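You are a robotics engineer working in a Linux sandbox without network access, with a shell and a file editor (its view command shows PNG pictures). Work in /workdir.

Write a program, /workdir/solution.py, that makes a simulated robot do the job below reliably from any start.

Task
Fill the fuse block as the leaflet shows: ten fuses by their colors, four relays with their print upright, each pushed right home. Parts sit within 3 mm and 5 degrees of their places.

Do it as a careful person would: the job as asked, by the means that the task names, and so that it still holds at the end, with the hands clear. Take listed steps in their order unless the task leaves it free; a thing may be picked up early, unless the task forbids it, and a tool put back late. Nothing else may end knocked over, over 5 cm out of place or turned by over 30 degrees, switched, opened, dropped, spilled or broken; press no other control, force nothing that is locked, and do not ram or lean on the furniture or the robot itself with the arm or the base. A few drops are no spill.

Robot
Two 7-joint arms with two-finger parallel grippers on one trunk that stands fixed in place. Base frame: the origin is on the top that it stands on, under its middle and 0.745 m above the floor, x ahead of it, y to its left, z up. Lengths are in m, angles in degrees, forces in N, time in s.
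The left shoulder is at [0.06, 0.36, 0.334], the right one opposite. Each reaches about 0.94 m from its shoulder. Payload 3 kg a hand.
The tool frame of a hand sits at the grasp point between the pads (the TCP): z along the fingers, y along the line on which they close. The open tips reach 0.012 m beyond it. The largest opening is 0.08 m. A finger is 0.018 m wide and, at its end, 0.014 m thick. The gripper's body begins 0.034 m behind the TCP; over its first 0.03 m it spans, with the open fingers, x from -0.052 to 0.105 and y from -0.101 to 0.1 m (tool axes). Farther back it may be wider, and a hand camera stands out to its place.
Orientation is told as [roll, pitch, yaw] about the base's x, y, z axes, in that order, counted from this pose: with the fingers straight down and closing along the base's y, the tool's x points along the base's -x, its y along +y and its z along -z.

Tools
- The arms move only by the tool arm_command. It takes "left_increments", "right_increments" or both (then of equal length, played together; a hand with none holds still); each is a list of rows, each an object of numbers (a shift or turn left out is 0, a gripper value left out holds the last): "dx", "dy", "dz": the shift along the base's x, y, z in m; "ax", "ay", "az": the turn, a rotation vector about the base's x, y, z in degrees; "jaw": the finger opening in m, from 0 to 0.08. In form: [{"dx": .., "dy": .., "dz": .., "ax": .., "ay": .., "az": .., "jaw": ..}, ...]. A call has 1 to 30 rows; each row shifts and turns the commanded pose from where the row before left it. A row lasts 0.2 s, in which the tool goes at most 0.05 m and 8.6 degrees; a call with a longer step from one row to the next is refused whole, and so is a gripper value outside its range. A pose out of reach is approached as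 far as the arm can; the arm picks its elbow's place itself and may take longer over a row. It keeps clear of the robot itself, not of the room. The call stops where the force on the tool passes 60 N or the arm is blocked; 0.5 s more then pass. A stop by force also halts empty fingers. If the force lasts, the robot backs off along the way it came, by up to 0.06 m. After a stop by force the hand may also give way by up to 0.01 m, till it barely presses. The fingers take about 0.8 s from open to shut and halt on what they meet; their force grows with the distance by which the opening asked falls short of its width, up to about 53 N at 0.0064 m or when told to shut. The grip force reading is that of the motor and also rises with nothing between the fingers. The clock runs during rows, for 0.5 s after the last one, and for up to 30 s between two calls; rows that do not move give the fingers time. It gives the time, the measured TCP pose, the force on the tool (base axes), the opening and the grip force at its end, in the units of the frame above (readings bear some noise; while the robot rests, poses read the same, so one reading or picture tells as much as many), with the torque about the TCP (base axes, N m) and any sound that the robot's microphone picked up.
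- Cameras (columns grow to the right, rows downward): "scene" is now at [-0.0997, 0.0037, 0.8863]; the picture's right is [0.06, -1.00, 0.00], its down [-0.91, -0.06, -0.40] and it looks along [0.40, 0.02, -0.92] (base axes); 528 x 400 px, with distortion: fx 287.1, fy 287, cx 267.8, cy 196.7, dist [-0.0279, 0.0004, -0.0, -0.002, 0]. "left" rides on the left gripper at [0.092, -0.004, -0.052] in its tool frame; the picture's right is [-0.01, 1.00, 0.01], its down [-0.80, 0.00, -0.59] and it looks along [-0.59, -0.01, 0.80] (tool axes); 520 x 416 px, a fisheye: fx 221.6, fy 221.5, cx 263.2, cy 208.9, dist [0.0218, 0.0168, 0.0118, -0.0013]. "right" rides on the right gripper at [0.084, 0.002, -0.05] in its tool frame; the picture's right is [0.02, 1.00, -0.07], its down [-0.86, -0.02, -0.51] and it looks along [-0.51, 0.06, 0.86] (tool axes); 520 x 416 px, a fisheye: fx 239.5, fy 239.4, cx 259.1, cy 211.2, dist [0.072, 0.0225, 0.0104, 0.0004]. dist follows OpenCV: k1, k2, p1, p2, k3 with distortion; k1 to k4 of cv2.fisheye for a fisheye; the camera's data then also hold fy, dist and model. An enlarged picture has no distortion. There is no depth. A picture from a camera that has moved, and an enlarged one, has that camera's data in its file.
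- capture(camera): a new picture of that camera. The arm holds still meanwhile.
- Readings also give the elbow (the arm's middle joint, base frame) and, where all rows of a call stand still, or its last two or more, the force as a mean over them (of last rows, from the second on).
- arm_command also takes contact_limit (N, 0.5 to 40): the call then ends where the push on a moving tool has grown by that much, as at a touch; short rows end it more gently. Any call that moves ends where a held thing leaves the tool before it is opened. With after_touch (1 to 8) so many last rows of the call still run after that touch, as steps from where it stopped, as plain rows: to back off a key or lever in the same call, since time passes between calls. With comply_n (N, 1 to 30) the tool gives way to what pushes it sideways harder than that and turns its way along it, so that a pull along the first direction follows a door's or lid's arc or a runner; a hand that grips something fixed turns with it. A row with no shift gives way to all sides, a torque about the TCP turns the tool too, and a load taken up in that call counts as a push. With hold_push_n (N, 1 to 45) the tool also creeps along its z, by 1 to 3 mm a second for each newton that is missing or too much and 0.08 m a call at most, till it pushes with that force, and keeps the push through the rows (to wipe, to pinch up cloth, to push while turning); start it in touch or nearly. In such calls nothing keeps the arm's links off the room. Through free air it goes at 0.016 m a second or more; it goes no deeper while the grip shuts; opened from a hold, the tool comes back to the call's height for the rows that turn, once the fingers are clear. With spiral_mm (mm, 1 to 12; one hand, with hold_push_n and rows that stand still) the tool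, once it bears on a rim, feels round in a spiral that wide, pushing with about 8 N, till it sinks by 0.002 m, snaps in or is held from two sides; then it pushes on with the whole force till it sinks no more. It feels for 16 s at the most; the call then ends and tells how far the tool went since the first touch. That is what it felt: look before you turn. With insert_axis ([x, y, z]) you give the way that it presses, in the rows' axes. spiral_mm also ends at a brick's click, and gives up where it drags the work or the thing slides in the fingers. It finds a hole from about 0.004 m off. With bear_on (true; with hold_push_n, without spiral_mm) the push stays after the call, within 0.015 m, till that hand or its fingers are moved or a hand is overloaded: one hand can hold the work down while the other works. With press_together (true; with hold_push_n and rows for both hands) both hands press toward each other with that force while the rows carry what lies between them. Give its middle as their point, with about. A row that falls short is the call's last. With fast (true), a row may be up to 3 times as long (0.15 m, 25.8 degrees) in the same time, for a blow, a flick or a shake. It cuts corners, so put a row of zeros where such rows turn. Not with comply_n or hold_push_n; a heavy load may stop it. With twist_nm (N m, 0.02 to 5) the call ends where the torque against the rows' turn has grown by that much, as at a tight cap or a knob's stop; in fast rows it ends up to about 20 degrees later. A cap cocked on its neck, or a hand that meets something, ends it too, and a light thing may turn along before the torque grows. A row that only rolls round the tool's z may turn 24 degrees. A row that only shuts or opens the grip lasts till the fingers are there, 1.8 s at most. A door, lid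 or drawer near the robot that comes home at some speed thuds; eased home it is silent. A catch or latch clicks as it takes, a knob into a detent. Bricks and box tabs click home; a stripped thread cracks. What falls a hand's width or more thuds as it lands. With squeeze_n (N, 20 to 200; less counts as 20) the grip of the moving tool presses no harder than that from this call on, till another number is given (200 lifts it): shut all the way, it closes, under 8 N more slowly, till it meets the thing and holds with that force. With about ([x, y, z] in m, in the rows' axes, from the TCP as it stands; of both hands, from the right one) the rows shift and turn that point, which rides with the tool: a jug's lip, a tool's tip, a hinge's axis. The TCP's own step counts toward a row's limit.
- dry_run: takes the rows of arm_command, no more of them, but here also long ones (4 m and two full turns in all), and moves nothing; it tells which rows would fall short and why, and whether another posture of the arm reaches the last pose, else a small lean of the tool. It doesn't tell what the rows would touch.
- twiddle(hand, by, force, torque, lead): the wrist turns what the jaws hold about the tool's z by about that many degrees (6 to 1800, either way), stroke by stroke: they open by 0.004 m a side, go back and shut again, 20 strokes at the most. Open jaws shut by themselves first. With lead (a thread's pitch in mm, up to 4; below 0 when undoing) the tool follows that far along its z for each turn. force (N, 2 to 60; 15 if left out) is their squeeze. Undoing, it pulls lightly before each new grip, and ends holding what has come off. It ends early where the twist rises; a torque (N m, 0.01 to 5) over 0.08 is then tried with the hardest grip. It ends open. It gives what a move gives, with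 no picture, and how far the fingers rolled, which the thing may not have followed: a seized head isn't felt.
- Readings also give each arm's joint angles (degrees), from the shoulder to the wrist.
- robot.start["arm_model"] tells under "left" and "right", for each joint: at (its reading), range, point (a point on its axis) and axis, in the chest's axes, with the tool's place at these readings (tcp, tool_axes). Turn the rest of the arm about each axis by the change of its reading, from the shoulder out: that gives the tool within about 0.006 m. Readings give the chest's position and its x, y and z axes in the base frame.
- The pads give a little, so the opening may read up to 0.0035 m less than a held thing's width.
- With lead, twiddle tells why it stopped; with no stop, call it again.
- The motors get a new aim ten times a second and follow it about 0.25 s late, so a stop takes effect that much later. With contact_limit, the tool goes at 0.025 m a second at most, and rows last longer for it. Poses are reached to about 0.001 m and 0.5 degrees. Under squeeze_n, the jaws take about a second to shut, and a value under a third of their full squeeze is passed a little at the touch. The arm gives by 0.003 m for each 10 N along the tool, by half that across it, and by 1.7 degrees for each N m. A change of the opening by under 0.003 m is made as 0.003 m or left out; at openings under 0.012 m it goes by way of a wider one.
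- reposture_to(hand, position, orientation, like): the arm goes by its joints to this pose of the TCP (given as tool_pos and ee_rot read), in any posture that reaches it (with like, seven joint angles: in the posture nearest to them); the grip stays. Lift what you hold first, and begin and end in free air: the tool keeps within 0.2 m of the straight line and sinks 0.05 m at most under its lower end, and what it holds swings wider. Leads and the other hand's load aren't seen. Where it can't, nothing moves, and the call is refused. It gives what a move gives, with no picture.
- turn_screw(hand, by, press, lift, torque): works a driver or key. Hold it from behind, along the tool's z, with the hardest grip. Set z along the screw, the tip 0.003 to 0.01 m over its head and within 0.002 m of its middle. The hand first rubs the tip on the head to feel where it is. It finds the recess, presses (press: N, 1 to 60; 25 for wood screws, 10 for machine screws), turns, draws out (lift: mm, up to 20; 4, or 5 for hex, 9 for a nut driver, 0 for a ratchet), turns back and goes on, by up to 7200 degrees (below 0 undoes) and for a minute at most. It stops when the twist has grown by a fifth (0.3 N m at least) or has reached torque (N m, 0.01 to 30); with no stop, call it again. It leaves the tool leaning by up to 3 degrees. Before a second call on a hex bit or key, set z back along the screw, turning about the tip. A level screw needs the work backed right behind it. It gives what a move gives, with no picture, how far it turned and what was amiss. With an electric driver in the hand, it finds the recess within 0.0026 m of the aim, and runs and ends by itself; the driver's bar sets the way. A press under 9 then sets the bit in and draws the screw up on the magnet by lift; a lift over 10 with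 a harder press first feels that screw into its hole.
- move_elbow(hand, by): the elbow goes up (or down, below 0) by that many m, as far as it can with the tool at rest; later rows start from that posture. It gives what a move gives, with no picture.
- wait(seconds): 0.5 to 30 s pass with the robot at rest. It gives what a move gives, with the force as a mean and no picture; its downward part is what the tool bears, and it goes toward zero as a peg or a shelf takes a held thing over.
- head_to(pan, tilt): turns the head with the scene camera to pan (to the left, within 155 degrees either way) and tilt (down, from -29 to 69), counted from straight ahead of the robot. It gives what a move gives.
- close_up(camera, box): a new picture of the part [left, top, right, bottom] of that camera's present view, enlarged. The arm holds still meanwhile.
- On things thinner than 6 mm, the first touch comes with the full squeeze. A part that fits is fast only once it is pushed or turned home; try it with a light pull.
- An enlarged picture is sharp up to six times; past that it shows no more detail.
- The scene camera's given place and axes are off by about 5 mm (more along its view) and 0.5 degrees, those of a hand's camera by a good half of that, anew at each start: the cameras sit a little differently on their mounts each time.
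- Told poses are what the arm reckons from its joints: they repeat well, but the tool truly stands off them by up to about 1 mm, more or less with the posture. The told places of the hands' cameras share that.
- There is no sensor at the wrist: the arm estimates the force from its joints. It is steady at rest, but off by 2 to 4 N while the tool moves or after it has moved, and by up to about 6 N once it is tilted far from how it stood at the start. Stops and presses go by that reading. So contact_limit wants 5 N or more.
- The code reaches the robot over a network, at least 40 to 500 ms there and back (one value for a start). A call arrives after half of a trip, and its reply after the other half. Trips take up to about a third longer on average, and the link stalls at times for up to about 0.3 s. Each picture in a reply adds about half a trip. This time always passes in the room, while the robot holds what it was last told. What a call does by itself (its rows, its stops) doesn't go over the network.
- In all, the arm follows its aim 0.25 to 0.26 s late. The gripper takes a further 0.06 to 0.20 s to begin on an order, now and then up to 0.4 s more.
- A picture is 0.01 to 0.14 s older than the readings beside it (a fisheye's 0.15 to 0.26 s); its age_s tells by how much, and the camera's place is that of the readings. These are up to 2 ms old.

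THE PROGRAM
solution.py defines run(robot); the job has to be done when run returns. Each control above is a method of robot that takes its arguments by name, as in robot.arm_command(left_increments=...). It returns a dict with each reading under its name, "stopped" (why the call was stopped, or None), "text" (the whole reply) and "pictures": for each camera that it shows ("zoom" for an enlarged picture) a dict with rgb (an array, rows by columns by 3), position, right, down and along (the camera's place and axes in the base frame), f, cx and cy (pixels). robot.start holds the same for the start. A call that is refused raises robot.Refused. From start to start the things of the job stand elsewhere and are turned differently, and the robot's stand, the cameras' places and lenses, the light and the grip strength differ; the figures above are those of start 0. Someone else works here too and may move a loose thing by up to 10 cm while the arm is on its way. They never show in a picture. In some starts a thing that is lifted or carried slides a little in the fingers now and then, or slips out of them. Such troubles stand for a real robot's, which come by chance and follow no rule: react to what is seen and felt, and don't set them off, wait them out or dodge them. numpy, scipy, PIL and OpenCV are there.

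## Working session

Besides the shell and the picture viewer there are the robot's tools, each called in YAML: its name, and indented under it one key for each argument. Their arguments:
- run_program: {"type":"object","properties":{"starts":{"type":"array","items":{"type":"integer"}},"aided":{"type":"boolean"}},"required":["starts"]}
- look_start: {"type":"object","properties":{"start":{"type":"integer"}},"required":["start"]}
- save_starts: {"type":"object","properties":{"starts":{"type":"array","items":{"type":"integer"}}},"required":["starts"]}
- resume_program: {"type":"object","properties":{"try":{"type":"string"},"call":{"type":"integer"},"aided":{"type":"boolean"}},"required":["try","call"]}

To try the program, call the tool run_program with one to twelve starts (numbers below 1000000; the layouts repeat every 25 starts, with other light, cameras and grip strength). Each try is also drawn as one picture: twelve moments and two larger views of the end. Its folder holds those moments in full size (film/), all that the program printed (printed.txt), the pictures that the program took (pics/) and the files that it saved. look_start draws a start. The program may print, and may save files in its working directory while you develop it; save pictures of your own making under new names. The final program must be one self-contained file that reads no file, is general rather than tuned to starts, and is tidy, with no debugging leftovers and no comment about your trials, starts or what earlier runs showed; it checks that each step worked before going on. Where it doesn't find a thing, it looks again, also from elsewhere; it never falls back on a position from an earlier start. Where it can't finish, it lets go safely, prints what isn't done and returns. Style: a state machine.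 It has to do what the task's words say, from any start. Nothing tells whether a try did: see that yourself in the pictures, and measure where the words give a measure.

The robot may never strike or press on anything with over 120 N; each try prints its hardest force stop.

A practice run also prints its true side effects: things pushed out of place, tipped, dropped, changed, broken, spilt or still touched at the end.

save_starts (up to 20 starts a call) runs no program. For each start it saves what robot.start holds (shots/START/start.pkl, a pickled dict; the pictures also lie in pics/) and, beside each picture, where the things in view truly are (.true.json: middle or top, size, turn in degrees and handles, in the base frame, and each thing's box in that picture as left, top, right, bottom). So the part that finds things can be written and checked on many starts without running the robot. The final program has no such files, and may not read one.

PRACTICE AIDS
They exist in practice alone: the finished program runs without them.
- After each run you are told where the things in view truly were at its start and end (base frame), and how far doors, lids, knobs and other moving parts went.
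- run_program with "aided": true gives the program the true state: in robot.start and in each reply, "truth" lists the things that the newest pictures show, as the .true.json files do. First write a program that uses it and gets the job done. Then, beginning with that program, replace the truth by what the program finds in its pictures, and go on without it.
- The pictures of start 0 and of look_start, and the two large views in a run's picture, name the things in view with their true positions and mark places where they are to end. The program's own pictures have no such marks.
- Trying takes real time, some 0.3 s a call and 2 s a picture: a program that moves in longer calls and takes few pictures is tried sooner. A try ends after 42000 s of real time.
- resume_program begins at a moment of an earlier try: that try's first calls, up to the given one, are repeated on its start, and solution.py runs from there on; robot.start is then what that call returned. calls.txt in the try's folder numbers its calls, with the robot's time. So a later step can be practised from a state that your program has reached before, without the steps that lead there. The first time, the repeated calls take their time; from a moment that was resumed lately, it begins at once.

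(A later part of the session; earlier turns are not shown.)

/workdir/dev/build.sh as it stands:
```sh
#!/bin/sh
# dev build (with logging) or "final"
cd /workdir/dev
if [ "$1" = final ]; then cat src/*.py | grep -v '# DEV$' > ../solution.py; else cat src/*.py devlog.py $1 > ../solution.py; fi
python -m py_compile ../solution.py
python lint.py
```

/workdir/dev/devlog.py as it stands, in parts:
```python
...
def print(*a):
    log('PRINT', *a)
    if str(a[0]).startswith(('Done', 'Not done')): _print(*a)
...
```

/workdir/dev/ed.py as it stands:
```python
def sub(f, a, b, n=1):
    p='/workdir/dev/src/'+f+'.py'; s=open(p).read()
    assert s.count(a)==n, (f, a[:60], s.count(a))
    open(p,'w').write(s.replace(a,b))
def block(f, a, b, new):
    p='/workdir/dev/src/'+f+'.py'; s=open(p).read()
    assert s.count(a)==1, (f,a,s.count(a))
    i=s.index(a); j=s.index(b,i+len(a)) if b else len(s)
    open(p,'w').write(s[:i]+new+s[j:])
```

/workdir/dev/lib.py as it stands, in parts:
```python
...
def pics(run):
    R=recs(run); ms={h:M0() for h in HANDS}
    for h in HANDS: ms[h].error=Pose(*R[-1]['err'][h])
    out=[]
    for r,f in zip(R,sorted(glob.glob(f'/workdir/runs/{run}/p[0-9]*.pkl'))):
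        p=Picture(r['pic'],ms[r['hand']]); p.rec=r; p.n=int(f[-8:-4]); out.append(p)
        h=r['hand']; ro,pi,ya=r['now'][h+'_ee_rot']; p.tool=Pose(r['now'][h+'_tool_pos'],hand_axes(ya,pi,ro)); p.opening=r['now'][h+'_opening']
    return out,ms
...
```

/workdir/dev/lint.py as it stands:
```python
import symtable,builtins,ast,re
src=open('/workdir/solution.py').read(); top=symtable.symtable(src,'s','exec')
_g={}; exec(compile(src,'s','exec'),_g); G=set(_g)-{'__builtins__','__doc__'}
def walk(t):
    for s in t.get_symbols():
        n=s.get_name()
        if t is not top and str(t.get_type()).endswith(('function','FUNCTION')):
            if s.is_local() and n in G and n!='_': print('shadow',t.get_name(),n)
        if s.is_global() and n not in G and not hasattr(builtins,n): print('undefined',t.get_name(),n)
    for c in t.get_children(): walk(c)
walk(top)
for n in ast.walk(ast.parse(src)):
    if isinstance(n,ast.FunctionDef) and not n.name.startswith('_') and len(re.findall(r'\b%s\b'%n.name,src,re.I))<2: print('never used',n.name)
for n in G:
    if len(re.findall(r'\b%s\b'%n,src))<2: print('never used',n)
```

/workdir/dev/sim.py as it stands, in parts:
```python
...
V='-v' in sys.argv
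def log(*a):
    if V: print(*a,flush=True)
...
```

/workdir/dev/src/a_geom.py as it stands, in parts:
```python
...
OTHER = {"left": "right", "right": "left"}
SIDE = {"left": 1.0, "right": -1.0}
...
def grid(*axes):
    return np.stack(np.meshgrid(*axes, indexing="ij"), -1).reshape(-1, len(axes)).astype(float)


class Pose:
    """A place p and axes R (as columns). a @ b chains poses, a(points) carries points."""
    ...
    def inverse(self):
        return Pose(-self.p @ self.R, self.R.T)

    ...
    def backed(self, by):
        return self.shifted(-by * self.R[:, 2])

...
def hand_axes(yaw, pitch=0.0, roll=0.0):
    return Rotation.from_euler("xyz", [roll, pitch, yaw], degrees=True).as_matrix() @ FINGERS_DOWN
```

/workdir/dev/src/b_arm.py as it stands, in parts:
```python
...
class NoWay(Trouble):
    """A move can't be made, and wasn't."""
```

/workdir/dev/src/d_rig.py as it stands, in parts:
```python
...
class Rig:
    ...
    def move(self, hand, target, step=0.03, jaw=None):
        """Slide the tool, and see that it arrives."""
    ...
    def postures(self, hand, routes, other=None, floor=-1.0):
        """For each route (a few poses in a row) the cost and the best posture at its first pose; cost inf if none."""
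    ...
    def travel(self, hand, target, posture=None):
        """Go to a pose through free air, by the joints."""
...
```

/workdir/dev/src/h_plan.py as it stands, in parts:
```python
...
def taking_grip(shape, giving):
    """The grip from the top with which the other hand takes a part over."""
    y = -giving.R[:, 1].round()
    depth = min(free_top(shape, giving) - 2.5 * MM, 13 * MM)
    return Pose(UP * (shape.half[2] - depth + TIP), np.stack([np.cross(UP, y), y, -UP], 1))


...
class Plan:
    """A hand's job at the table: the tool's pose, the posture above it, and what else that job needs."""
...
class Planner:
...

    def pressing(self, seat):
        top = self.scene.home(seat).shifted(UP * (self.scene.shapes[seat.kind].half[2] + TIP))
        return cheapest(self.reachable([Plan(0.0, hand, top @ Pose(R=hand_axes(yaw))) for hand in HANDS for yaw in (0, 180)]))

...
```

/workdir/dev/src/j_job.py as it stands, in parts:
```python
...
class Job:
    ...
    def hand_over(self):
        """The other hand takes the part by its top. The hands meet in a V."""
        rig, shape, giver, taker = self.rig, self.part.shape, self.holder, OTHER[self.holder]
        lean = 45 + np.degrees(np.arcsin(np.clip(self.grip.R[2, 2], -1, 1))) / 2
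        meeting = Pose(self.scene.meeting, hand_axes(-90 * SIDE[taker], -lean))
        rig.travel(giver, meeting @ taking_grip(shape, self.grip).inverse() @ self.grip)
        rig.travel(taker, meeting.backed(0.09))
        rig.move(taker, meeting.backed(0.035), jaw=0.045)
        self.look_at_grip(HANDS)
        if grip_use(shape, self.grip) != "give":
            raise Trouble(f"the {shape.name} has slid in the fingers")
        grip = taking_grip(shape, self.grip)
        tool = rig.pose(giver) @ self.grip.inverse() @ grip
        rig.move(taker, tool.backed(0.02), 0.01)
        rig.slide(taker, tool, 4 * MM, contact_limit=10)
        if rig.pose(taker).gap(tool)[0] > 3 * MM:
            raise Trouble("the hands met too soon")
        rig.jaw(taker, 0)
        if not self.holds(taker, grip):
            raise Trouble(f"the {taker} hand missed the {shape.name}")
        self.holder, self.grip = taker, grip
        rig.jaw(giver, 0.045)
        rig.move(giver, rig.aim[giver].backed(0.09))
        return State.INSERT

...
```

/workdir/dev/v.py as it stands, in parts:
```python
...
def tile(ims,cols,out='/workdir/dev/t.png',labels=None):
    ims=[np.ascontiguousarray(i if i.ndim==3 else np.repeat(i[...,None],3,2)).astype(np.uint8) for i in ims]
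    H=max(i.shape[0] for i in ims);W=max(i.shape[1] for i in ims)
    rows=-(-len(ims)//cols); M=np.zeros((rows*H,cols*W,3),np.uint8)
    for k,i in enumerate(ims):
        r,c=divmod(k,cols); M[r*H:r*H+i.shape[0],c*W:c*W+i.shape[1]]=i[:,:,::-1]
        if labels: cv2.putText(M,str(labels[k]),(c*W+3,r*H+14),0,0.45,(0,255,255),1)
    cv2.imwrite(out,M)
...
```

```bash
cd /workdir/dev && python - <<'E'
from ed import *
sub('h_plan.py','''    def pressing(self, seat):''','''    def meeting(self, giver, shape, grip):
        """Plans for the giving and the taking hand to meet in a V."""
        rig, taker = self.rig, OTHER[giver]
        lean = 45 + np.degrees(np.arcsin(np.clip(grip.R[2, 2], -1, 1))) / 2
        for shift in sorted(grid((0, 0.06), (0, -0.05, 0.05, -0.1, 0.1), (0, 0.07)), key=np.linalg.norm):
            taking = Pose(self.scene.meeting + shift, hand_axes(-90 * SIDE[taker], -lean))
            giving = taking @ taking_grip(shape, grip).inverse() @ grip
            cost, posture = rig.postures(giver, [[giving, giving.backed(0.09)]])[0]
            if cost < 2:
                more, other = rig.postures(taker, [[taking.backed(0.09), taking.backed(0.05)]], posture)[0]
                if more < 3:
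                    return Plan(cost, giver, giving, posture), Plan(more, taker, taking, other)
        raise NoWay("the hands have no room to meet")

    def pressing(self, seat):''')
sub('j_job.py','''        lean = 45 + np.degrees(np.arcsin(np.clip(self.grip.R[2, 2], -1, 1))) / 2
        meeting = Pose(self.scene.meeting, hand_axes(-90 * SIDE[taker], -lean))
        rig.travel(giver, meeting @ taking_grip(shape, self.grip).inverse() @ self.grip)
        rig.travel(taker, meeting.backed(0.09))
        rig.move(taker, meeting.backed(0.035), jaw=0.045)
''','''        giving, taking = self.planner.meeting(giver, shape, self.grip)
        log('MEET %.1f %.1f' % (giving.cost, taking.cost), taking.tool.p)  # DEV
        rig.travel(giver, giving.tool, giving.posture)
        rig.travel(taker, taking.tool.backed(0.09), taking.posture)
        rig.move(taker, taking.tool.backed(0.035), jaw=0.045)
''')
sub('j_job.py','"""The other hand takes the part by its top. The hands meet in a V."""','"""The other hand takes the part by its top."""')
E
OMP_NUM_THREADS=1 timeout 550 python sim.py 012_start2 -v > o1 2>&1 & cd /workdir/dev; OMP_NUM_THREADS=1 timeout 550 python sim.py 012_start6 -v > o2 2>&1; wait; grep -E "MEET|TROUBLE|cpu" o1 o2
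```

```text
o1:TROUBLE HAND_OVER the left arm can't reach its place
o1:TROUBLE HAND_OVER the left arm can't reach its place
o1:TROUBLE HAND_OVER the left arm can't reach its place
o1:TROUBLE HAND_OVER the left arm can't reach its place
o1:TROUBLE HAND_OVER the left arm can't reach its place
o1:TROUBLE HAND_OVER the left arm can't reach its place
o1:TROUBLE HAND_OVER the left arm can't reach its place
o1:2 0/14 cpu24 sim227 carry 1m x0.20..0.51 y-0.14..0.38 z0.19 WLT(HAND_OVER:the left arm can't reach its place)T(HAND_OVER:the left arm can't reach its place)LT(HAND_OVER:the left arm can't reach its place)T(HAND_OVER:the left arm can't reach its place)LT(HAND_OVER:the left arm can't reach its place)T(HAND_OVER:the left arm can't reach its place)LT(HAND_OVER:the left arm can't reach its place)
o2:6 14/14 cpu61 sim979 carry 6m x0.12..0.40 y-0.23..0.30 z0.19 LLh. h. Lh. . Lh. Lh. . Lh. Wh. . h. . h. . Traceback (most recent call last):
  File "<stdin>", line 2, in <module>
  File "/workdir/dev/ed.py", line 2, in sub
    p='/workdir/dev/src/'+f+'.py'; s=open(p).read()
                                     ~~~~^^^
FileNotFoundError: [Errno 2] No such file or directory: '/workdir/dev/src/h_plan.py.py'
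```

```bash
cd /workdir/dev && python - <<'E'
from ed import *
sub('h_plan','''    def pressing(self, seat):''','''    def meeting(self, giver, shape, grip):
        """Plans for the giving and the taking hand to meet in a V."""
        rig, taker = self.rig, OTHER[giver]
        lean = 45 + np.degrees(np.arcsin(np.clip(grip.R[2, 2], -1, 1))) / 2
        best = (np.inf,)
        for shift in sorted(grid((0, 0.06), (0, -0.05, 0.05, -0.1, 0.1), (0, 0.07)), key=np.linalg.norm):
            detour = 20 * np.linalg.norm(shift)
            if best[0] < detour + 3:
                break
            taking = Pose(self.scene.meeting + shift, hand_axes(-90 * SIDE[taker], -lean))
            giving = taking @ taking_grip(shape, grip).inverse() @ grip
            cost, posture = rig.postures(giver, [[giving, giving.backed(0.09)]])[0]
            if posture is not None:
                more, other = rig.postures(taker, [[taking.backed(0.09), taking.backed(0.04)]], posture)[0]
                if cost + more + detour < best[0]:
                    best = cost + more + detour, Plan(cost, giver, giving, posture), Plan(more, taker, taking, other)
        if not np.isfinite(best[0]):
            raise NoWay("the hands have no room to meet")
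        return best[1:]

    def pressing(self, seat):''')
sub('j_job','''        lean = 45 + np.degrees(np.arcsin(np.clip(self.grip.R[2, 2], -1, 1))) / 2
        meeting = Pose(self.scene.meeting, hand_axes(-90 * SIDE[taker], -lean))
        rig.travel(giver, meeting @ taking_grip(shape, self.grip).inverse() @ self.grip)
        rig.travel(taker, meeting.backed(0.09))
        rig.move(taker, meeting.backed(0.035), jaw=0.045)
''','''        giving, taking = self.planner.meeting(giver, shape, self.grip)
        log('MEET %.1f %.1f' % (giving.cost, taking.cost), taking.tool.p)  # DEV
        rig.travel(giver, giving.tool, giving.posture)
        rig.travel(taker, taking.tool.backed(0.09), taking.posture)
        rig.move(taker, taking.tool.backed(0.035), jaw=0.045)
''')
sub('j_job','"""The other hand takes the part by its top. The hands meet in a V."""','"""The other hand takes the part by its top."""')
E
OMP_NUM_THREADS=1 timeout 550 python sim.py 012_start2 -v > o1 2>&1 & cd /workdir/dev; OMP_NUM_THREADS=1 timeout 550 python sim.py 012_start6 -v > o2 2>&1; wait; grep -E "MEET|TROUBLE|cpu" o1 o2
```

```text
o1:MEET 0.6 1.2 [ 0.35 -0.18  0.17]
o1:MEET 0.7 1.2 [ 0.35 -0.18  0.17]
o1:MEET 0.7 1.2 [ 0.35 -0.18  0.17]
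o1:MEET 0.7 1.2 [ 0.35 -0.18  0.17]
o1:TROUBLE LAY the right arm has no clear way
o1:MEET 0.6 1.2 [ 0.35 -0.18  0.17]
o1:MEET 0.6 1.2 [ 0.35 -0.18  0.17]
o1:MEET 0.6 1.2 [ 0.35 -0.18  0.17]
o1:MEET 0.6 1.2 [ 0.35 -0.18  0.17]
o1:MEET 0.6 1.2 [ 0.35 -0.18  0.17]
o1:2 14/14 cpu41 sim949 carry 10m x0.11..0.51 y-0.29..0.41 z0.28 WLh. . Lh. Lh. Lh. T(LAY:the right arm has no clear way)Lh. Lh. Lh. h. . h. . . . 
o2:MEET 1.4 0.6 [0.35 0.13 0.17]
o2:MEET 1.6 0.6 [0.35 0.13 0.17]
o2:MEET 1.5 0.6 [0.35 0.13 0.17]
o2:MEET 0.7 1.2 [0.35 0.13 0.17]
o2:MEET 0.5 1.2 [0.35 0.13 0.17]
o2:MEET 0.5 1.2 [0.35 0.13 0.17]
o2:MEET 0.5 1.2 [0.35 0.13 0.17]
o2:MEET 0.7 1.2 [0.35 0.13 0.17]
o2:MEET 1.7 0.5 [0.35 0.13 0.17]
o2:6 14/14 cpu63 sim982 carry 6m x0.12..0.40 y-0.23..0.31 z0.21 LLh. h. Lh. . Lh. Lh. . Lh. Wh. . h. . h. . 
```

```bash
cd /workdir/dev && ./build.sh | grep -v "undefined top"; df -h /workdir | tail -1; du -sh ../runs
```

```text
/dev/vda        252G   12G   70G  15% /
11G	../runs
```

run_program:
  starts: [102,109]
  aided: true

```text
start 102: the program ran to its end; ended at 1929 s after 921 calls; force stops 0; side effects: none; picture: runs/023_start102/film.png
truly, at the start (base frame, m): maxi fuse middle [0.287, -0.148, -0.004], turned 98.0 degrees; maxi fuse middle [0.116, -0.196, -0.004], turned 150.0 degrees; maxi fuse middle [0.185, -0.287, -0.004], turned 69.0 degrees; maxi fuse middle [0.226, -0.227, -0.004], turned 12.0 degrees; maxi fuse middle [0.183, -0.416, -0.004], turned -26.0 degrees; maxi fuse middle [0.343, -0.203, -0.004], turned 28.0 degrees; maxi fuse middle [0.365, -0.326, 0.013], turned -179.0 degrees; maxi fuse middle [0.364, -0.279, 0.013], turned 1.0 degrees; maxi fuse middle [0.364, -0.303, 0.013], turned 1.0 degrees; maxi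 fuse middle [0.365, -0.35, 0.013], turned -179.0 degrees; cube relay middle [0.204, -0.62, 0.005], turned 18.0 degrees; cube relay middle [0.125, -0.672, 0.005], turned -45.0 degrees; cube relay middle [0.198, -0.565, 0.005], turned -86.0 degrees; cube relay middle [0.366, -0.788, 0.016], turned -176.0 degrees; rusty thermostat middle [0.378, -0.015, 0.024], turned -87.0 degrees; outlet nut middle [0.455, -0.101, -0.003], turned -43.0 degrees
truly, at the end (base frame, m): maxi fuse middle [0.296, -0.423, 0.034], turned 179.0 degrees; maxi fuse middle [0.295, -0.486, 0.034], turned 179.0 degrees; maxi fuse middle [0.293, -0.569, 0.034], turned 179.0 degrees; maxi fuse middle [0.295, -0.465, 0.034], turned 179.0 degrees; maxi fuse middle [0.294, -0.528, 0.034], turned -1.0 degrees; maxi fuse middle [0.294, -0.549, 0.034], turned -1.0 degrees; maxi fuse middle [0.296, -0.403, 0.034], turned 179.0 degrees; maxi fuse middle [0.295, -0.507, 0.034], turned -1.0 degrees; maxi fuse middle [0.296, -0.444, 0.034], turned 179.0 degrees; maxi fuse middle [0.293, -0.59, 0.034], turned -1.0 degrees; cube relay middle [0.349, -0.524, 0.037], turned -1.0 degrees; cube relay middle [0.351, -0.418, 0.037], turned -1.0 degrees; cube relay middle [0.348, -0.577, 0.037], turned -1.0 degrees; cube relay middle [0.35, -0.471, 0.037], turned -1.0 degrees; relay holder middle [0.343, -0.757, 0.0], turned -101.0 degrees; leaflet middle [0.559, -0.463, 0.127], turned -92.0 degrees
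Done: all fuses and relays are right home.

start 109: the program ran to its end; ended at 1256 s after 710 calls; force stops 0; side effects: none; picture: runs/023_start109/film.png
truly, at the start (base frame, m): maxi fuse middle [0.258, 0.23, -0.002], turned -131.0 degrees; maxi fuse middle [0.271, 0.146, 0.016], turned -172.0 degrees; maxi fuse middle [0.337, 0.155, 0.016], turned -172.0 degrees; maxi fuse middle [0.338, 0.044, -0.002], turned 6.0 degrees; maxi fuse middle [0.282, 0.07, 0.016], turned -172.0 degrees; maxi fuse middle [0.506, 0.112, -0.002], turned 130.0 degrees; maxi fuse middle [0.274, 0.121, 0.016], turned -172.0 degrees; maxi fuse middle [0.427, 0.158, -0.002], turned -117.0 degrees; maxi fuse middle [0.413, 0.069, -0.002], turned 93.0 degrees; maxi fuse middle [0.453, -0.011, -0.002], turned 112.0 degrees; cube relay middle [0.112, -0.199, 0.007], turned -81.0 degrees; cube relay middle [0.185, -0.306, 0.007], turned 95.0 degrees; cube relay middle [0.468, -0.244, 0.007], turned 167.0 degrees; cube relay middle [0.429, -0.333, 0.007], turned 135.0 degrees; leaflet middle [0.611, -0.178, 0.122], turned -92.0 degrees; outlet nut middle [0.463, 0.276, -0.001], turned -45.0 degrees
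truly, at the end (base frame, m): maxi fuse middle [0.288, -0.022, 0.039], turned 177.0 degrees; maxi fuse middle [0.281, -0.178, 0.039], turned 177.0 degrees; maxi fuse middle [0.285, -0.089, 0.039], turned 177.0 degrees; maxi fuse middle [0.283, -0.134, 0.039], turned 177.0 degrees; maxi fuse middle [0.286, -0.067, 0.039], turned 177.0 degrees; maxi fuse middle [0.282, -0.156, 0.039], turned 177.0 degrees; maxi fuse middle [0.289, 0.0, 0.039], turned 177.0 degrees; maxi fuse middle [0.284, -0.111, 0.039], turned 177.0 degrees; maxi fuse middle [0.287, -0.044, 0.039], turned 177.0 degrees; maxi fuse middle [0.28, -0.201, 0.039], turned 177.0 degrees; cube relay middle [0.342, -0.132, 0.043], turned -3.0 degrees; cube relay middle [0.347, -0.018, 0.042], turned -3.0 degrees; cube relay middle [0.339, -0.188, 0.041], turned -3.0 degrees; cube relay middle [0.345, -0.075, 0.042], turned -3.0 degrees; scrap dish middle [0.32, 0.74, 0.008], turned -127.0 degrees; water outlet middle [0.468, 0.488, 0.017], turned -133.0 degrees
Done: all fuses and relays are right home.
```

View /workdir/runs/023_start109/film.png

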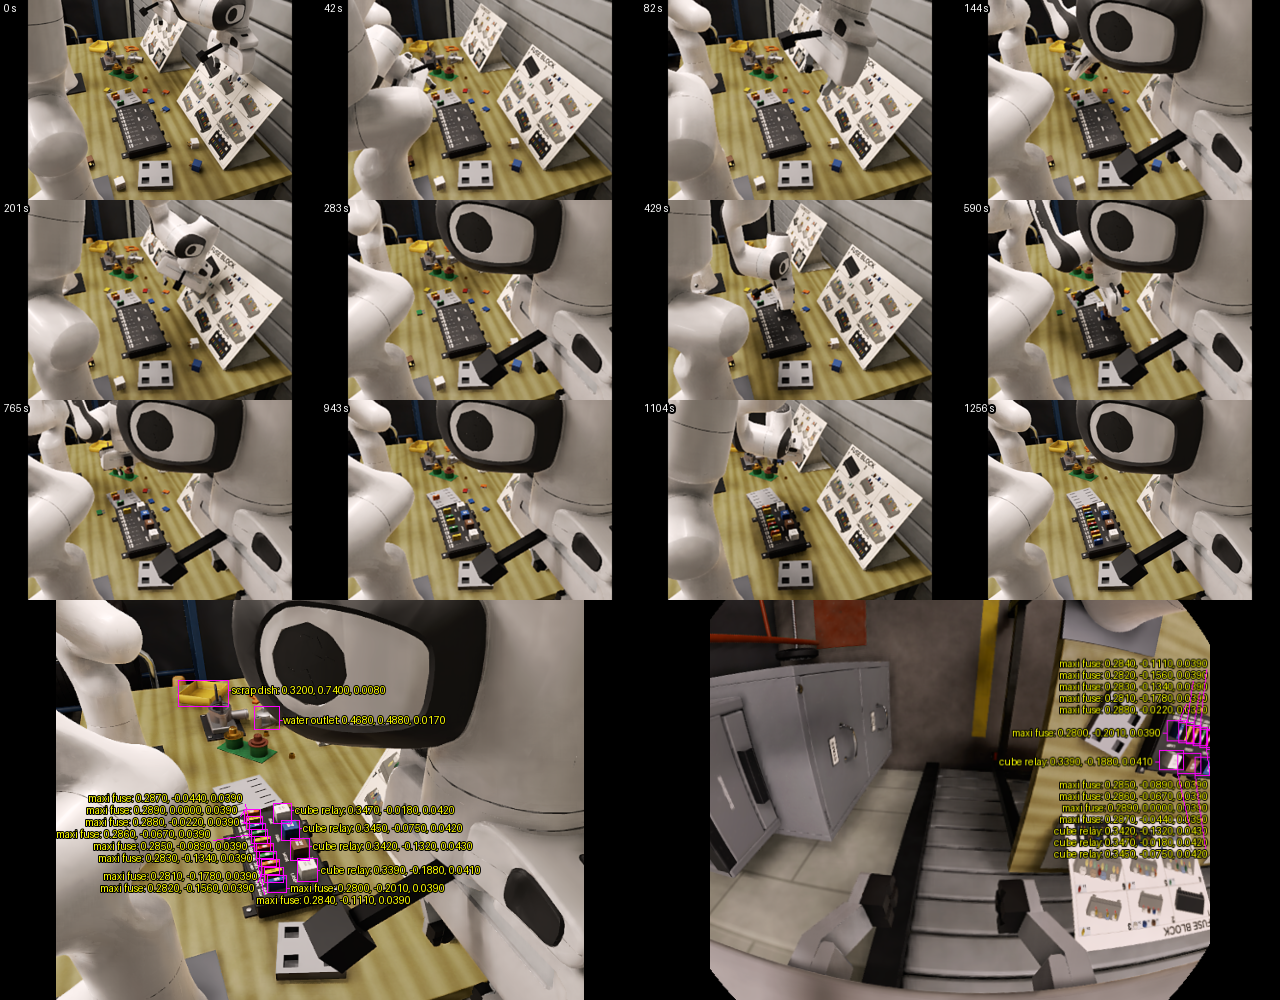

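```bash
cd /workdir/runs; for r in 023_start102 023_start109; do echo $r; grep -E "TROUBLE|PLAN|INSERTED|SEAT |REFUSED|CAL" $r/log.txt | cut -c1-170; done
```

```text
023_start102
CAL 5 [ 0.2946 -0.4961  0.0299] -0.008291194734108956 0.948125269746987 5.849197920333939e-05 [(array([-0., -0.,  0.]), array([-0., -0., -0.])), (array([ 0.0003,  0.001 ,
CAL 3 [ 0.2946 -0.4961  0.03  ] -0.008246374950646888 0.9480577080191127 6.16068525699284e-05 [(array([ 0.0018,  0.0023, -0.0024]), array([-0.06, -0.09,  0.1 ])), (array(
PLAN fuse 7 from the left early wipe right 18.5 [ 0.181 -0.421 -0.005] [-0.013 -0.099  0.   ]
PLAN relay 1 from the left  move right 3.6 [ 0.129 -0.676  0.004] [0. 0. 0.]
PLAN relay 1 from the left  fit left 0.5 [ 0.37  -0.126  0.005] [0. 0. 0.]
INSERTED True [ 0.8 -0.4 -0.6]
PLAN relay 2 from the left  fit right 0.4 [ 0.367 -0.787  0.021] [0. 0. 0.]
INSERTED True [-0.6  0.2  0.3]
PLAN relay 3 from the left  move right 4.4 [ 0.209 -0.619  0.004] [0. 0. 0.]
PLAN relay 3 from the left  fit left 0.5 [ 0.371 -0.129  0.003] [0. 0. 0.]
TROUBLE HAND_OVER the relay has slid in the fingers
PLAN relay 3 from the left  fit left 0.4 [ 0.37  -0.127  0.004] [0. 0. 0.]
INSERTED True [-1.1 -0.7  0.4]
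PLAN relay 4 from the left  move right 5.4 [ 0.198 -0.57   0.005] [0. 0. 0.]
   REFUSED reposture_to reposture_to was refused: it found no way there; nothing moved {'position': [0.47, -0.452, 0.168], 'orientation': [-11.948, -24.192, 18.812], 'lik
PLAN relay 4 from the left  fit left 0.5 [ 0.37  -0.127  0.005] [0. 0. 0.]
INSERTED True [-0.4 -0.9 -0.1]
PLAN fuse 2 from the left  move left 4.4 [ 0.293 -0.147 -0.004] [0. 0. 0.]
PLAN fuse 2 from the left  fit left 1.0 [ 0.25  -0.135 -0.004] [0. 0. 0.]
INSERTED True [-0.2 -0.1  0.1]
PLAN fuse 5 from the left  pinch left 7.9 [ 0.19  -0.289 -0.004] [0.05 0.   0.  ]
PLAN fuse 5 from the left  move left 3.8 [ 0.238 -0.287 -0.003] [0. 0. 0.]
PLAN fuse 5 from the left  move left 3.6 [ 0.119 -0.191 -0.004] [0. 0. 0.]
PLAN fuse 5 from the left  fit left 1.1 [ 0.18  -0.126 -0.004] [0. 0. 0.]
INSERTED True [ 1.  -0.1 -0.4]
PLAN fuse 9 from the left  fit left 1.4 [ 0.31  -0.125 -0.004] [0. 0. 0.]
INSERTED False [ -0.3   4.7 -13.1]
INSERTED False [  1.1   0.1 -11.8]
INSERTED False [  1.3  -0.2 -10.8]
TROUBLE INSERT the fuse won't go into its seat
INSERTED True [-1.4  0.3  1. ]
PLAN fuse 4 from the left  fit left 1.8 [ 0.227 -0.233 -0.005] [0. 0. 0.]
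   REFUSED reposture_to reposture_to was refused: it found no way there; nothing moved {'position': [0.297, -0.466, 0.124], 'orientation': [0.0, 0.0, -91.146], 'like': [-
INSERTED True [-0.6  0.2 -0.2]
PLAN fuse 7 from the left  move right 6.5 [ 0.169 -0.518 -0.004] [0. 0. 0.]
PLAN fuse 7 from the left  fit left 0.9 [ 0.26  -0.176 -0.004] [0. 0. 0.]
INSERTED True [ 0.4  0.  -0.7]
PLAN fuse 1 from the left  fit left 0.9 [ 0.365 -0.326  0.019] [0. 0. 0.]
INSERTED True [-1.   0.6  0. ]
PLAN fuse 8 from the left  fit left 0.8 [ 0.346 -0.208 -0.004] [0. 0. 0.]
INSERTED True [ 0.1 -0.4  0.2]
PLAN fuse 6 from the left  fit right 1.9 [ 0.364 -0.279  0.019] [0. 0. 0.]
INSERTED True [ 1.4 -0.3 -0. ]
PLAN fuse 3 from the left  fit right 2.1 [ 0.364 -0.303  0.019] [0. 0. 0.]
   REFUSED reposture_to reposture_to was refused: it found no way there; nothing moved {'position': [0.305, -0.447, 0.125], 'orientation': [0.492, -1.852, -90.73], 'like'
   REFUSED reposture_to reposture_to was refused: it found no way there; nothing moved {'position': [0.305, -0.447, 0.125], 'orientation': [0.492, -1.852, -90.73], 'like'
TROUBLE INSERT the fuse has slid in the fingers
   REFUSED reposture_to reposture_to was refused: it found no way there; nothing moved {'position': [0.537, -0.286, 0.276], 'orientation': [38.88, -21.377, -37.555], 'lik
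PLAN fuse 3 from the left  fit left 0.9 [ 0.34  -0.177 -0.004] [0. 0. 0.]
   REFUSED reposture_to reposture_to was refused: it found no way there; nothing moved {'position': [0.305, -0.447, 0.124], 'orientation': [0.0, 0.0, 88.854], 'like': [49
   REFUSED reposture_to reposture_to was refused: it found no way there; nothing moved {'position': [0.463, -0.341, 0.18], 'orientation': [-26.544, -12.983, 83.777], 'lik
INSERTED True [-0.7  0.   1. ]
PLAN fuse 10 from the left  fit right 2.0 [ 0.365 -0.35   0.019] [0. 0. 0.]
INSERTED True [-1.3 -0.5  1. ]
SEAT relay 1 from the left 0.62 [-0.4 -0.1 -0.1]
SEAT relay 2 from the left 0.75 [-0.1 -0.3 -0.5]
SEAT fuse 2 from the left 0.71 [ 0.2  0.1 -0.4]
SEAT fuse 5 from the left 0.61 [ 0.2 -0.4 -0.4]
SEAT fuse 4 from the left 0.64 [ 0.2  0.  -0.1]
SEAT fuse 1 from the left 0.77 [-0.1 -0.1 -0.7]
SEAT fuse 3 from the left 0.65 [ 0.2 -0.1 -0.1]
SEAT relay 3 from the left 0.67 [ 0.2 -0.5 -0.1]
SEAT relay 4 from the left 0.57 [ 0.2 -0.4  0.3]
SEAT fuse 9 from the left 0.64 [ 0.5 -0.   0.1]
SEAT fuse 7 from the left 0.61 [ 0.2  0.  -0.1]
SEAT fuse 8 from the left 0.66 [ 0.5  0.2 -0. ]
SEAT fuse 6 from the left 0.68 [ 0.6 -0.  -0.2]
SEAT fuse 10 from the left 0.62 [ 0.2 -0.1 -0.1]
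023_start109
CAL 5 [ 0.2846 -0.1008  0.0343] -0.006534232326706517 1.0132218214981885 0.00022790724412613542 [(array([ 0., -0., -0.]), array([0., 0., 0.])), (array([-0.0015,  0.0005, 
CAL 5 [ 0.2844 -0.1005  0.0337] -0.00721067066353822 1.015935056816043 0.00025108353222477286 [(array([ 0.    , -0.0008,  0.0025]), array([-0.02, -0.32,  0.15])), (array(
PLAN fuse 7 from the left early move right 3.6 [ 0.339  0.037 -0.003] [0. 0. 0.]
PLAN relay 1 from the left  pinch left 8.3 [ 0.185 -0.311  0.008] [-0.013  0.099  0.   ]
PLAN relay 1 from the left  fit left 3.5 [ 0.166 -0.209  0.007] [0. 0. 0.]
INSERTED True [-0.2  0.6 -1.8]
PLAN relay 2 from the left  fit left 0.5 [ 0.433 -0.337  0.007] [0. 0. 0.]
INSERTED True [-1.8  0.3 -0.1]
PLAN relay 3 from the left  move left 3.9 [ 0.111 -0.193  0.007] [0. 0. 0.]
PLAN relay 3 from the left  fit right 0.7 [ 0.162 -0.01   0.007] [0. 0. 0.]
INSERTED True [-2.7 -0.8 -0.1]
PLAN relay 4 from the left  fit right 0.3 [ 0.473 -0.245  0.007] [0. 0. 0.]
PLAN relay 4 from the left  fit right 0.9 [0.169 0.15  0.017] [0. 0. 0.]
INSERTED True [-0.4 -0.1 -0.3]
PLAN fuse 2 from the left  fit right 1.8 [ 0.253  0.235 -0.003] [0. 0. 0.]
INSERTED True [-0.2  0.1 -0.2]
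PLAN fuse 5 from the left  fit left 0.8 [0.337 0.155 0.022] [0. 0. 0.]
INSERTED True [-0.2  0.  -0.2]
PLAN fuse 9 from the left  fit left 1.6 [0.271 0.146 0.022] [0. 0. 0.]
INSERTED True [-1.5  0.1  0.8]
PLAN fuse 4 from the left  fit left 0.7 [0.281 0.07  0.022] [0. 0. 0.]
INSERTED True [-0.9  0.3  0.6]
PLAN fuse 7 from the left  fit right 0.7 [ 0.188  0.07  -0.003] [0. 0. 0.]
INSERTED True [-0.6 -0.1  0.1]
PLAN fuse 1 from the left  move left 4.0 [ 0.511  0.116 -0.003] [0. 0. 0.]
PLAN fuse 1 from the left  fit right 0.5 [0.275 0.121 0.022] [0. 0. 0.]
INSERTED True [-1.1  0.4 -0.2]
PLAN fuse 8 from the left  fit right 0.6 [ 0.52   0.169 -0.003] [0. 0. 0.]
INSERTED True [-0.6  0.3 -0.3]
PLAN fuse 6 from the left  fit right 0.7 [ 0.421  0.161 -0.003] [0. 0. 0.]
INSERTED True [-0.6  0.3  0.4]
PLAN fuse 3 from the left  fit right 0.7 [ 0.42   0.07  -0.003] [0. 0. 0.]
INSERTED True [-0.4  0.1  0.5]
PLAN fuse 10 from the left  move left 3.4 [ 0.459 -0.009 -0.003] [0. 0. 0.]
PLAN fuse 10 from the left  fit right 0.7 [ 0.431  0.15  -0.003] [0. 0. 0.]
INSERTED True [-0.6  0.6 -0.2]
SEAT relay 1 from the left 0.59 [-0.7  0.6  1.1]
SEAT relay 2 from the left 0.72 [0.5 0.3 1.1]
SEAT fuse 2 from the left 0.65 [0.1 0.1 0.7]
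SEAT fuse 5 from the left 0.60 [0.1 0.1 0.6]
SEAT fuse 4 from the left 0.62 [0.2 0.1 0.4]
SEAT fuse 1 from the left 0.62 [-0.1 -0.2  0.8]
SEAT fuse 3 from the left 0.69 [0.  0.2 0.6]
SEAT relay 3 from the left 0.59 [ 1.2 -0.4  1.1]
SEAT relay 4 from the left 0.62 [0.3 0.4 0.1]
SEAT fuse 9 from the left 0.65 [0.2 0.2 0.7]
SEAT fuse 7 from the left 0.65 [0.1 0.3 0. ]
SEAT fuse 8 from the left 0.67 [0.1 0.3 0.1]
SEAT fuse 6 from the left 0.66 [0.3 0.2 0.2]
SEAT fuse 10 from the left 0.70 [0.4 0.1 0.1]
```

```bash
cd /workdir/dev; cat v.py; python - <<'E'
from lib import *
P,ms=pics('023_start109')
for t in P[-1].rec['truth']: 
    if 'relay' in t['name']: print(t)
for t in P[-4].rec['truth']: 
    if 'relay' in t['name']: print(t)
tile([p.rgb for p in P[-6:]],3)
E
grep -B14 "INSERTED True \[-2.7" ../runs/023_start109/log.txt | cut -c1-260;  grep -B14 "INSERTED True \[-0.2  0.6 -1.8" ../runs/023_start109/log.txt | cut -c1-260
```

```text
import pickle,cv2,numpy as np
def tile(ims,cols,out='/workdir/dev/t.png',labels=None):
    ims=[np.ascontiguousarray(i if i.ndim==3 else np.repeat(i[...,None],3,2)).astype(np.uint8) for i in ims]
    H=max(i.shape[0] for i in ims);W=max(i.shape[1] for i in ims)
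    rows=-(-len(ims)//cols); M=np.zeros((rows*H,cols*W,3),np.uint8)
    for k,i in enumerate(ims):
        r,c=divmod(k,cols); M[r*H:r*H+i.shape[0],c*W:c*W+i.shape[1]]=i[:,:,::-1]
        if labels: cv2.putText(M,str(labels[k]),(c*W+3,r*H+14),0,0.45,(0,255,255),1)
    cv2.imwrite(out,M)
def load(r): return pickle.load(open(f'/workdir/runs/{r}/saved.pkl','rb'))
import glob
def recs(r): return [pickle.load(open(f,'rb')) for f in sorted(glob.glob(f'/workdir/runs/{r}/p[0-9]*.pkl'))]
{'name': 'cube relay', 'centre': [0.342, -0.132, 0.043], 'size': [0.028, 0.028, 0.038], 'yaw': -3.0, 'tilt': 3, 'foot_top_z': [0.023, 0.062]}
{'name': 'cube relay', 'centre': [0.347, -0.018, 0.042], 'size': [0.028, 0.028, 0.038], 'yaw': -3.0, 'tilt': 2, 'foot_top_z': [0.023, 0.061]}
{'name': 'cube relay', 'centre': [0.339, -0.188, 0.041], 'size': [0.028, 0.028, 0.038], 'yaw': -3.0, 'tilt': 0, 'foot_top_z': [0.023, 0.06]}
{'name': 'cube relay', 'centre': [0.345, -0.075, 0.042], 'size': [0.028, 0.028, 0.038], 'yaw': -3.0, 'tilt': 2, 'foot_top_z': [0.023, 0.061]}
{'name': 'relay holder', 'centre': [0.298, -0.317, 0.002], 'size': [0.097, 0.106, 0.018], 'yaw': -110.0, 'tilt': 0, 'foot_top_z': [-0.007, 0.011]}
{'name': 'cube relay', 'centre': [0.342, -0.132, 0.043], 'size': [0.028, 0.028, 0.038], 'yaw': -3.0, 'tilt': 3, 'foot_top_z': [0.023, 0.062]}
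{'name': 'cube relay', 'centre': [0.347, -0.018, 0.042], 'size': [0.028, 0.028, 0.038], 'yaw': -3.0, 'tilt': 2, 'foot_top_z': [0.023, 0.061]}
{'name': 'cube relay', 'centre': [0.339, -0.188, 0.041], 'size': [0.028, 0.028, 0.038], 'yaw': -3.0, 'tilt': 0, 'foot_top_z': [0.023, 0.06]}
{'name': 'cube relay', 'centre': [0.345, -0.075, 0.042], 'size': [0.028, 0.028, 0.038], 'yaw': -3.0, 'tilt': 2, 'foot_top_z': [0.023, 0.061]}
== INSERT relay 3 from the left
   #324 579.0 repos r [0.4713, -0.1637, 0.1173] [3.5, -13.9, 59.1] 0.0456 [-0.3, 0.1, 0.4] [-41, 16, 60, 151, -12, 12, -31] dq 1 
   #325 580.7 repos r [0.5153, -0.3866, 0.1797] [-2.1, -2.1, 24.7] 0.0456 [-1.3, 0.4, -0.6] [-41, -2, 38, 147, 0, 31, -28] dq 2 
   #326 583.5 repos r [0.3, -0.62, 0.36] [0.0, 0.2, 0.1] 0.0456 [0.0, -1.3, 0.0] [-37, -36, -8, 148, -5, 67, -42] dq 1 
   #327 586.6 repos l [0.3464, -0.0003, 0.1649] [-28.8, -4.6, -47.1] 0.0275 [0.0, 2.2, 0.4] [22, 3, 23, 144, 46, 39, -41] dq 12 
   #328 589.7 repos l [0.3421, -0.1324, 0.1249] [-0.3, -0.2, -3.1] 0.0275 [-0.2, 1.4, 2.6] [66, 21, -6, 124, 4, 34, 54] dq 3 
   #329 590.5 arm_c l [0.3422, -0.1325, 0.1247] [-0.2, 0.0, -3.1] 0.0275 [-0.9, 1.5, 2.4] [66, 21, -6, 123, 4, 34, 54]  
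   #330 591.6 arm_c l [0.342, -0.1316, 0.1044] [-0.3, 0.0, -3.1] 0.0275 [-1.2, 0.4, 1.2] [66, 23, -5, 123, 4, 32, 53]  
   #331 close_up left [175, 189, 348, 354] wall 809 cpu 92
  GRIP 0.73 [ 1.1  0.  -0.6] [-0.2 -1.8 -0.1] *
  GRIP 0.74 [ 1.4 -0.  -0.9] [-0.2 -0.3 -0. ] 
  GRIP 0.73 [ 1.2  0.  -0.8] [-0.2 -0.5 -0. ] 
   #332 594.3 arm_c l [0.3434, -0.1317, 0.0755] [-0.2, 1.6, -3.1] 0.0275 [0.3, -0.5, 1.9] [66, 27, -5, 122, 8, 30, 50]  
   #333 599.0 arm_c l [0.3459, -0.1329, 0.0616] [1.9, 3.2, -3.2] 0.0275 [-0.3, 1.3, 3.3] [65, 30, -5, 119, 8, 33, 50]  the left went: [0.0022, -0.0003, -0.0103] | heard: snap | stopped in row 1 (left hand): it sank and bears again, or is held from two sides
INSERTED True [-2.7 -0.8 -0.1]
   #228 407.3 arm_c l [0.3499, 0.1649, 0.1732] [-1.1, -58.6, -89.4] 0.0452 [0.6, -0.7, 0.3] [15, -11, -1, 166, 86, 56, -149]  
   #229 408.6 arm_c l [0.35, 0.2419, 0.2202] [-1.0, -58.6, -89.2] 0.0452 [0.9, -0.6, 0.2] [4, -23, -10, 168, 64, 64, -140]  
== INSERT relay 1 from the left
   #230 411.8 repos l [0.2996, 0.6199, 0.3607] [-0.1, -0.1, -0.2] 0.0452 [-0.9, -0.6, -0.4] [-38, -36, -8, 148, -5, 67, -42] dq 1 
   #231 415.0 repos r [0.343, 0.0507, 0.1403] [26.6, -10.0, 43.4] 0.0275 [-0.1, 0.2, 0.5] [50, 9, 2, 140, 59, 28, -45] dq 1 
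   #232 418.2 repos r [0.347, -0.0181, 0.1244] [0.0, -0.1, -3.0] 0.0275 [-0.4, -0.1, -1.0] [52, 6, -2, 147, 0, 26, 52] dq 3 
   #233 419.1 arm_c r [0.3471, -0.0183, 0.1242] [0.0, -0.1, -3.0] 0.0275 [-0.5, 0.0, -0.9] [52, 6, -2, 147, 0, 26, 52]  
   #234 420.2 arm_c r [0.3472, -0.0181, 0.1037] [0.1, -0.1, -3.0] 0.0275 [-1.6, -0.5, -0.8] [52, 9, -2, 147, 0, 22, 52]  
   #235 close_up right [150, 180, 343, 366] wall 567 cpu 87
  GRIP 0.70 [-0.1  0.1  0.3] [-0.3 -0.3  0.2] 
  GRIP 0.70 [-0.1  0.1  0.3] [-0.4 -0.3  0.3] 
  GRIP 0.70 [-0.1  0.1  0.2] [-0.4 -0.3  0.3] *
   #236 422.6 arm_c r [0.3472, -0.0182, 0.0754] [-0.5, 0.1, -3.0] 0.0275 [-0.3, -0.8, 1.1] [52, 14, -1, 146, 0, 19, 52]  
   #237 428.9 arm_c r [0.3477, -0.0177, 0.064] [-1.3, 1.4, -2.3] 0.0275 [-1.5, -2.4, 0.5] [50, 16, 0, 145, 1, 19, 50]  the right went: [0.0008, 0.0004, -0.0074] | heard: snap | stopped in row 1 (right hand): it sank and bears again, or is held from two sides
INSERTED True [-0.2  0.6 -1.8]
```

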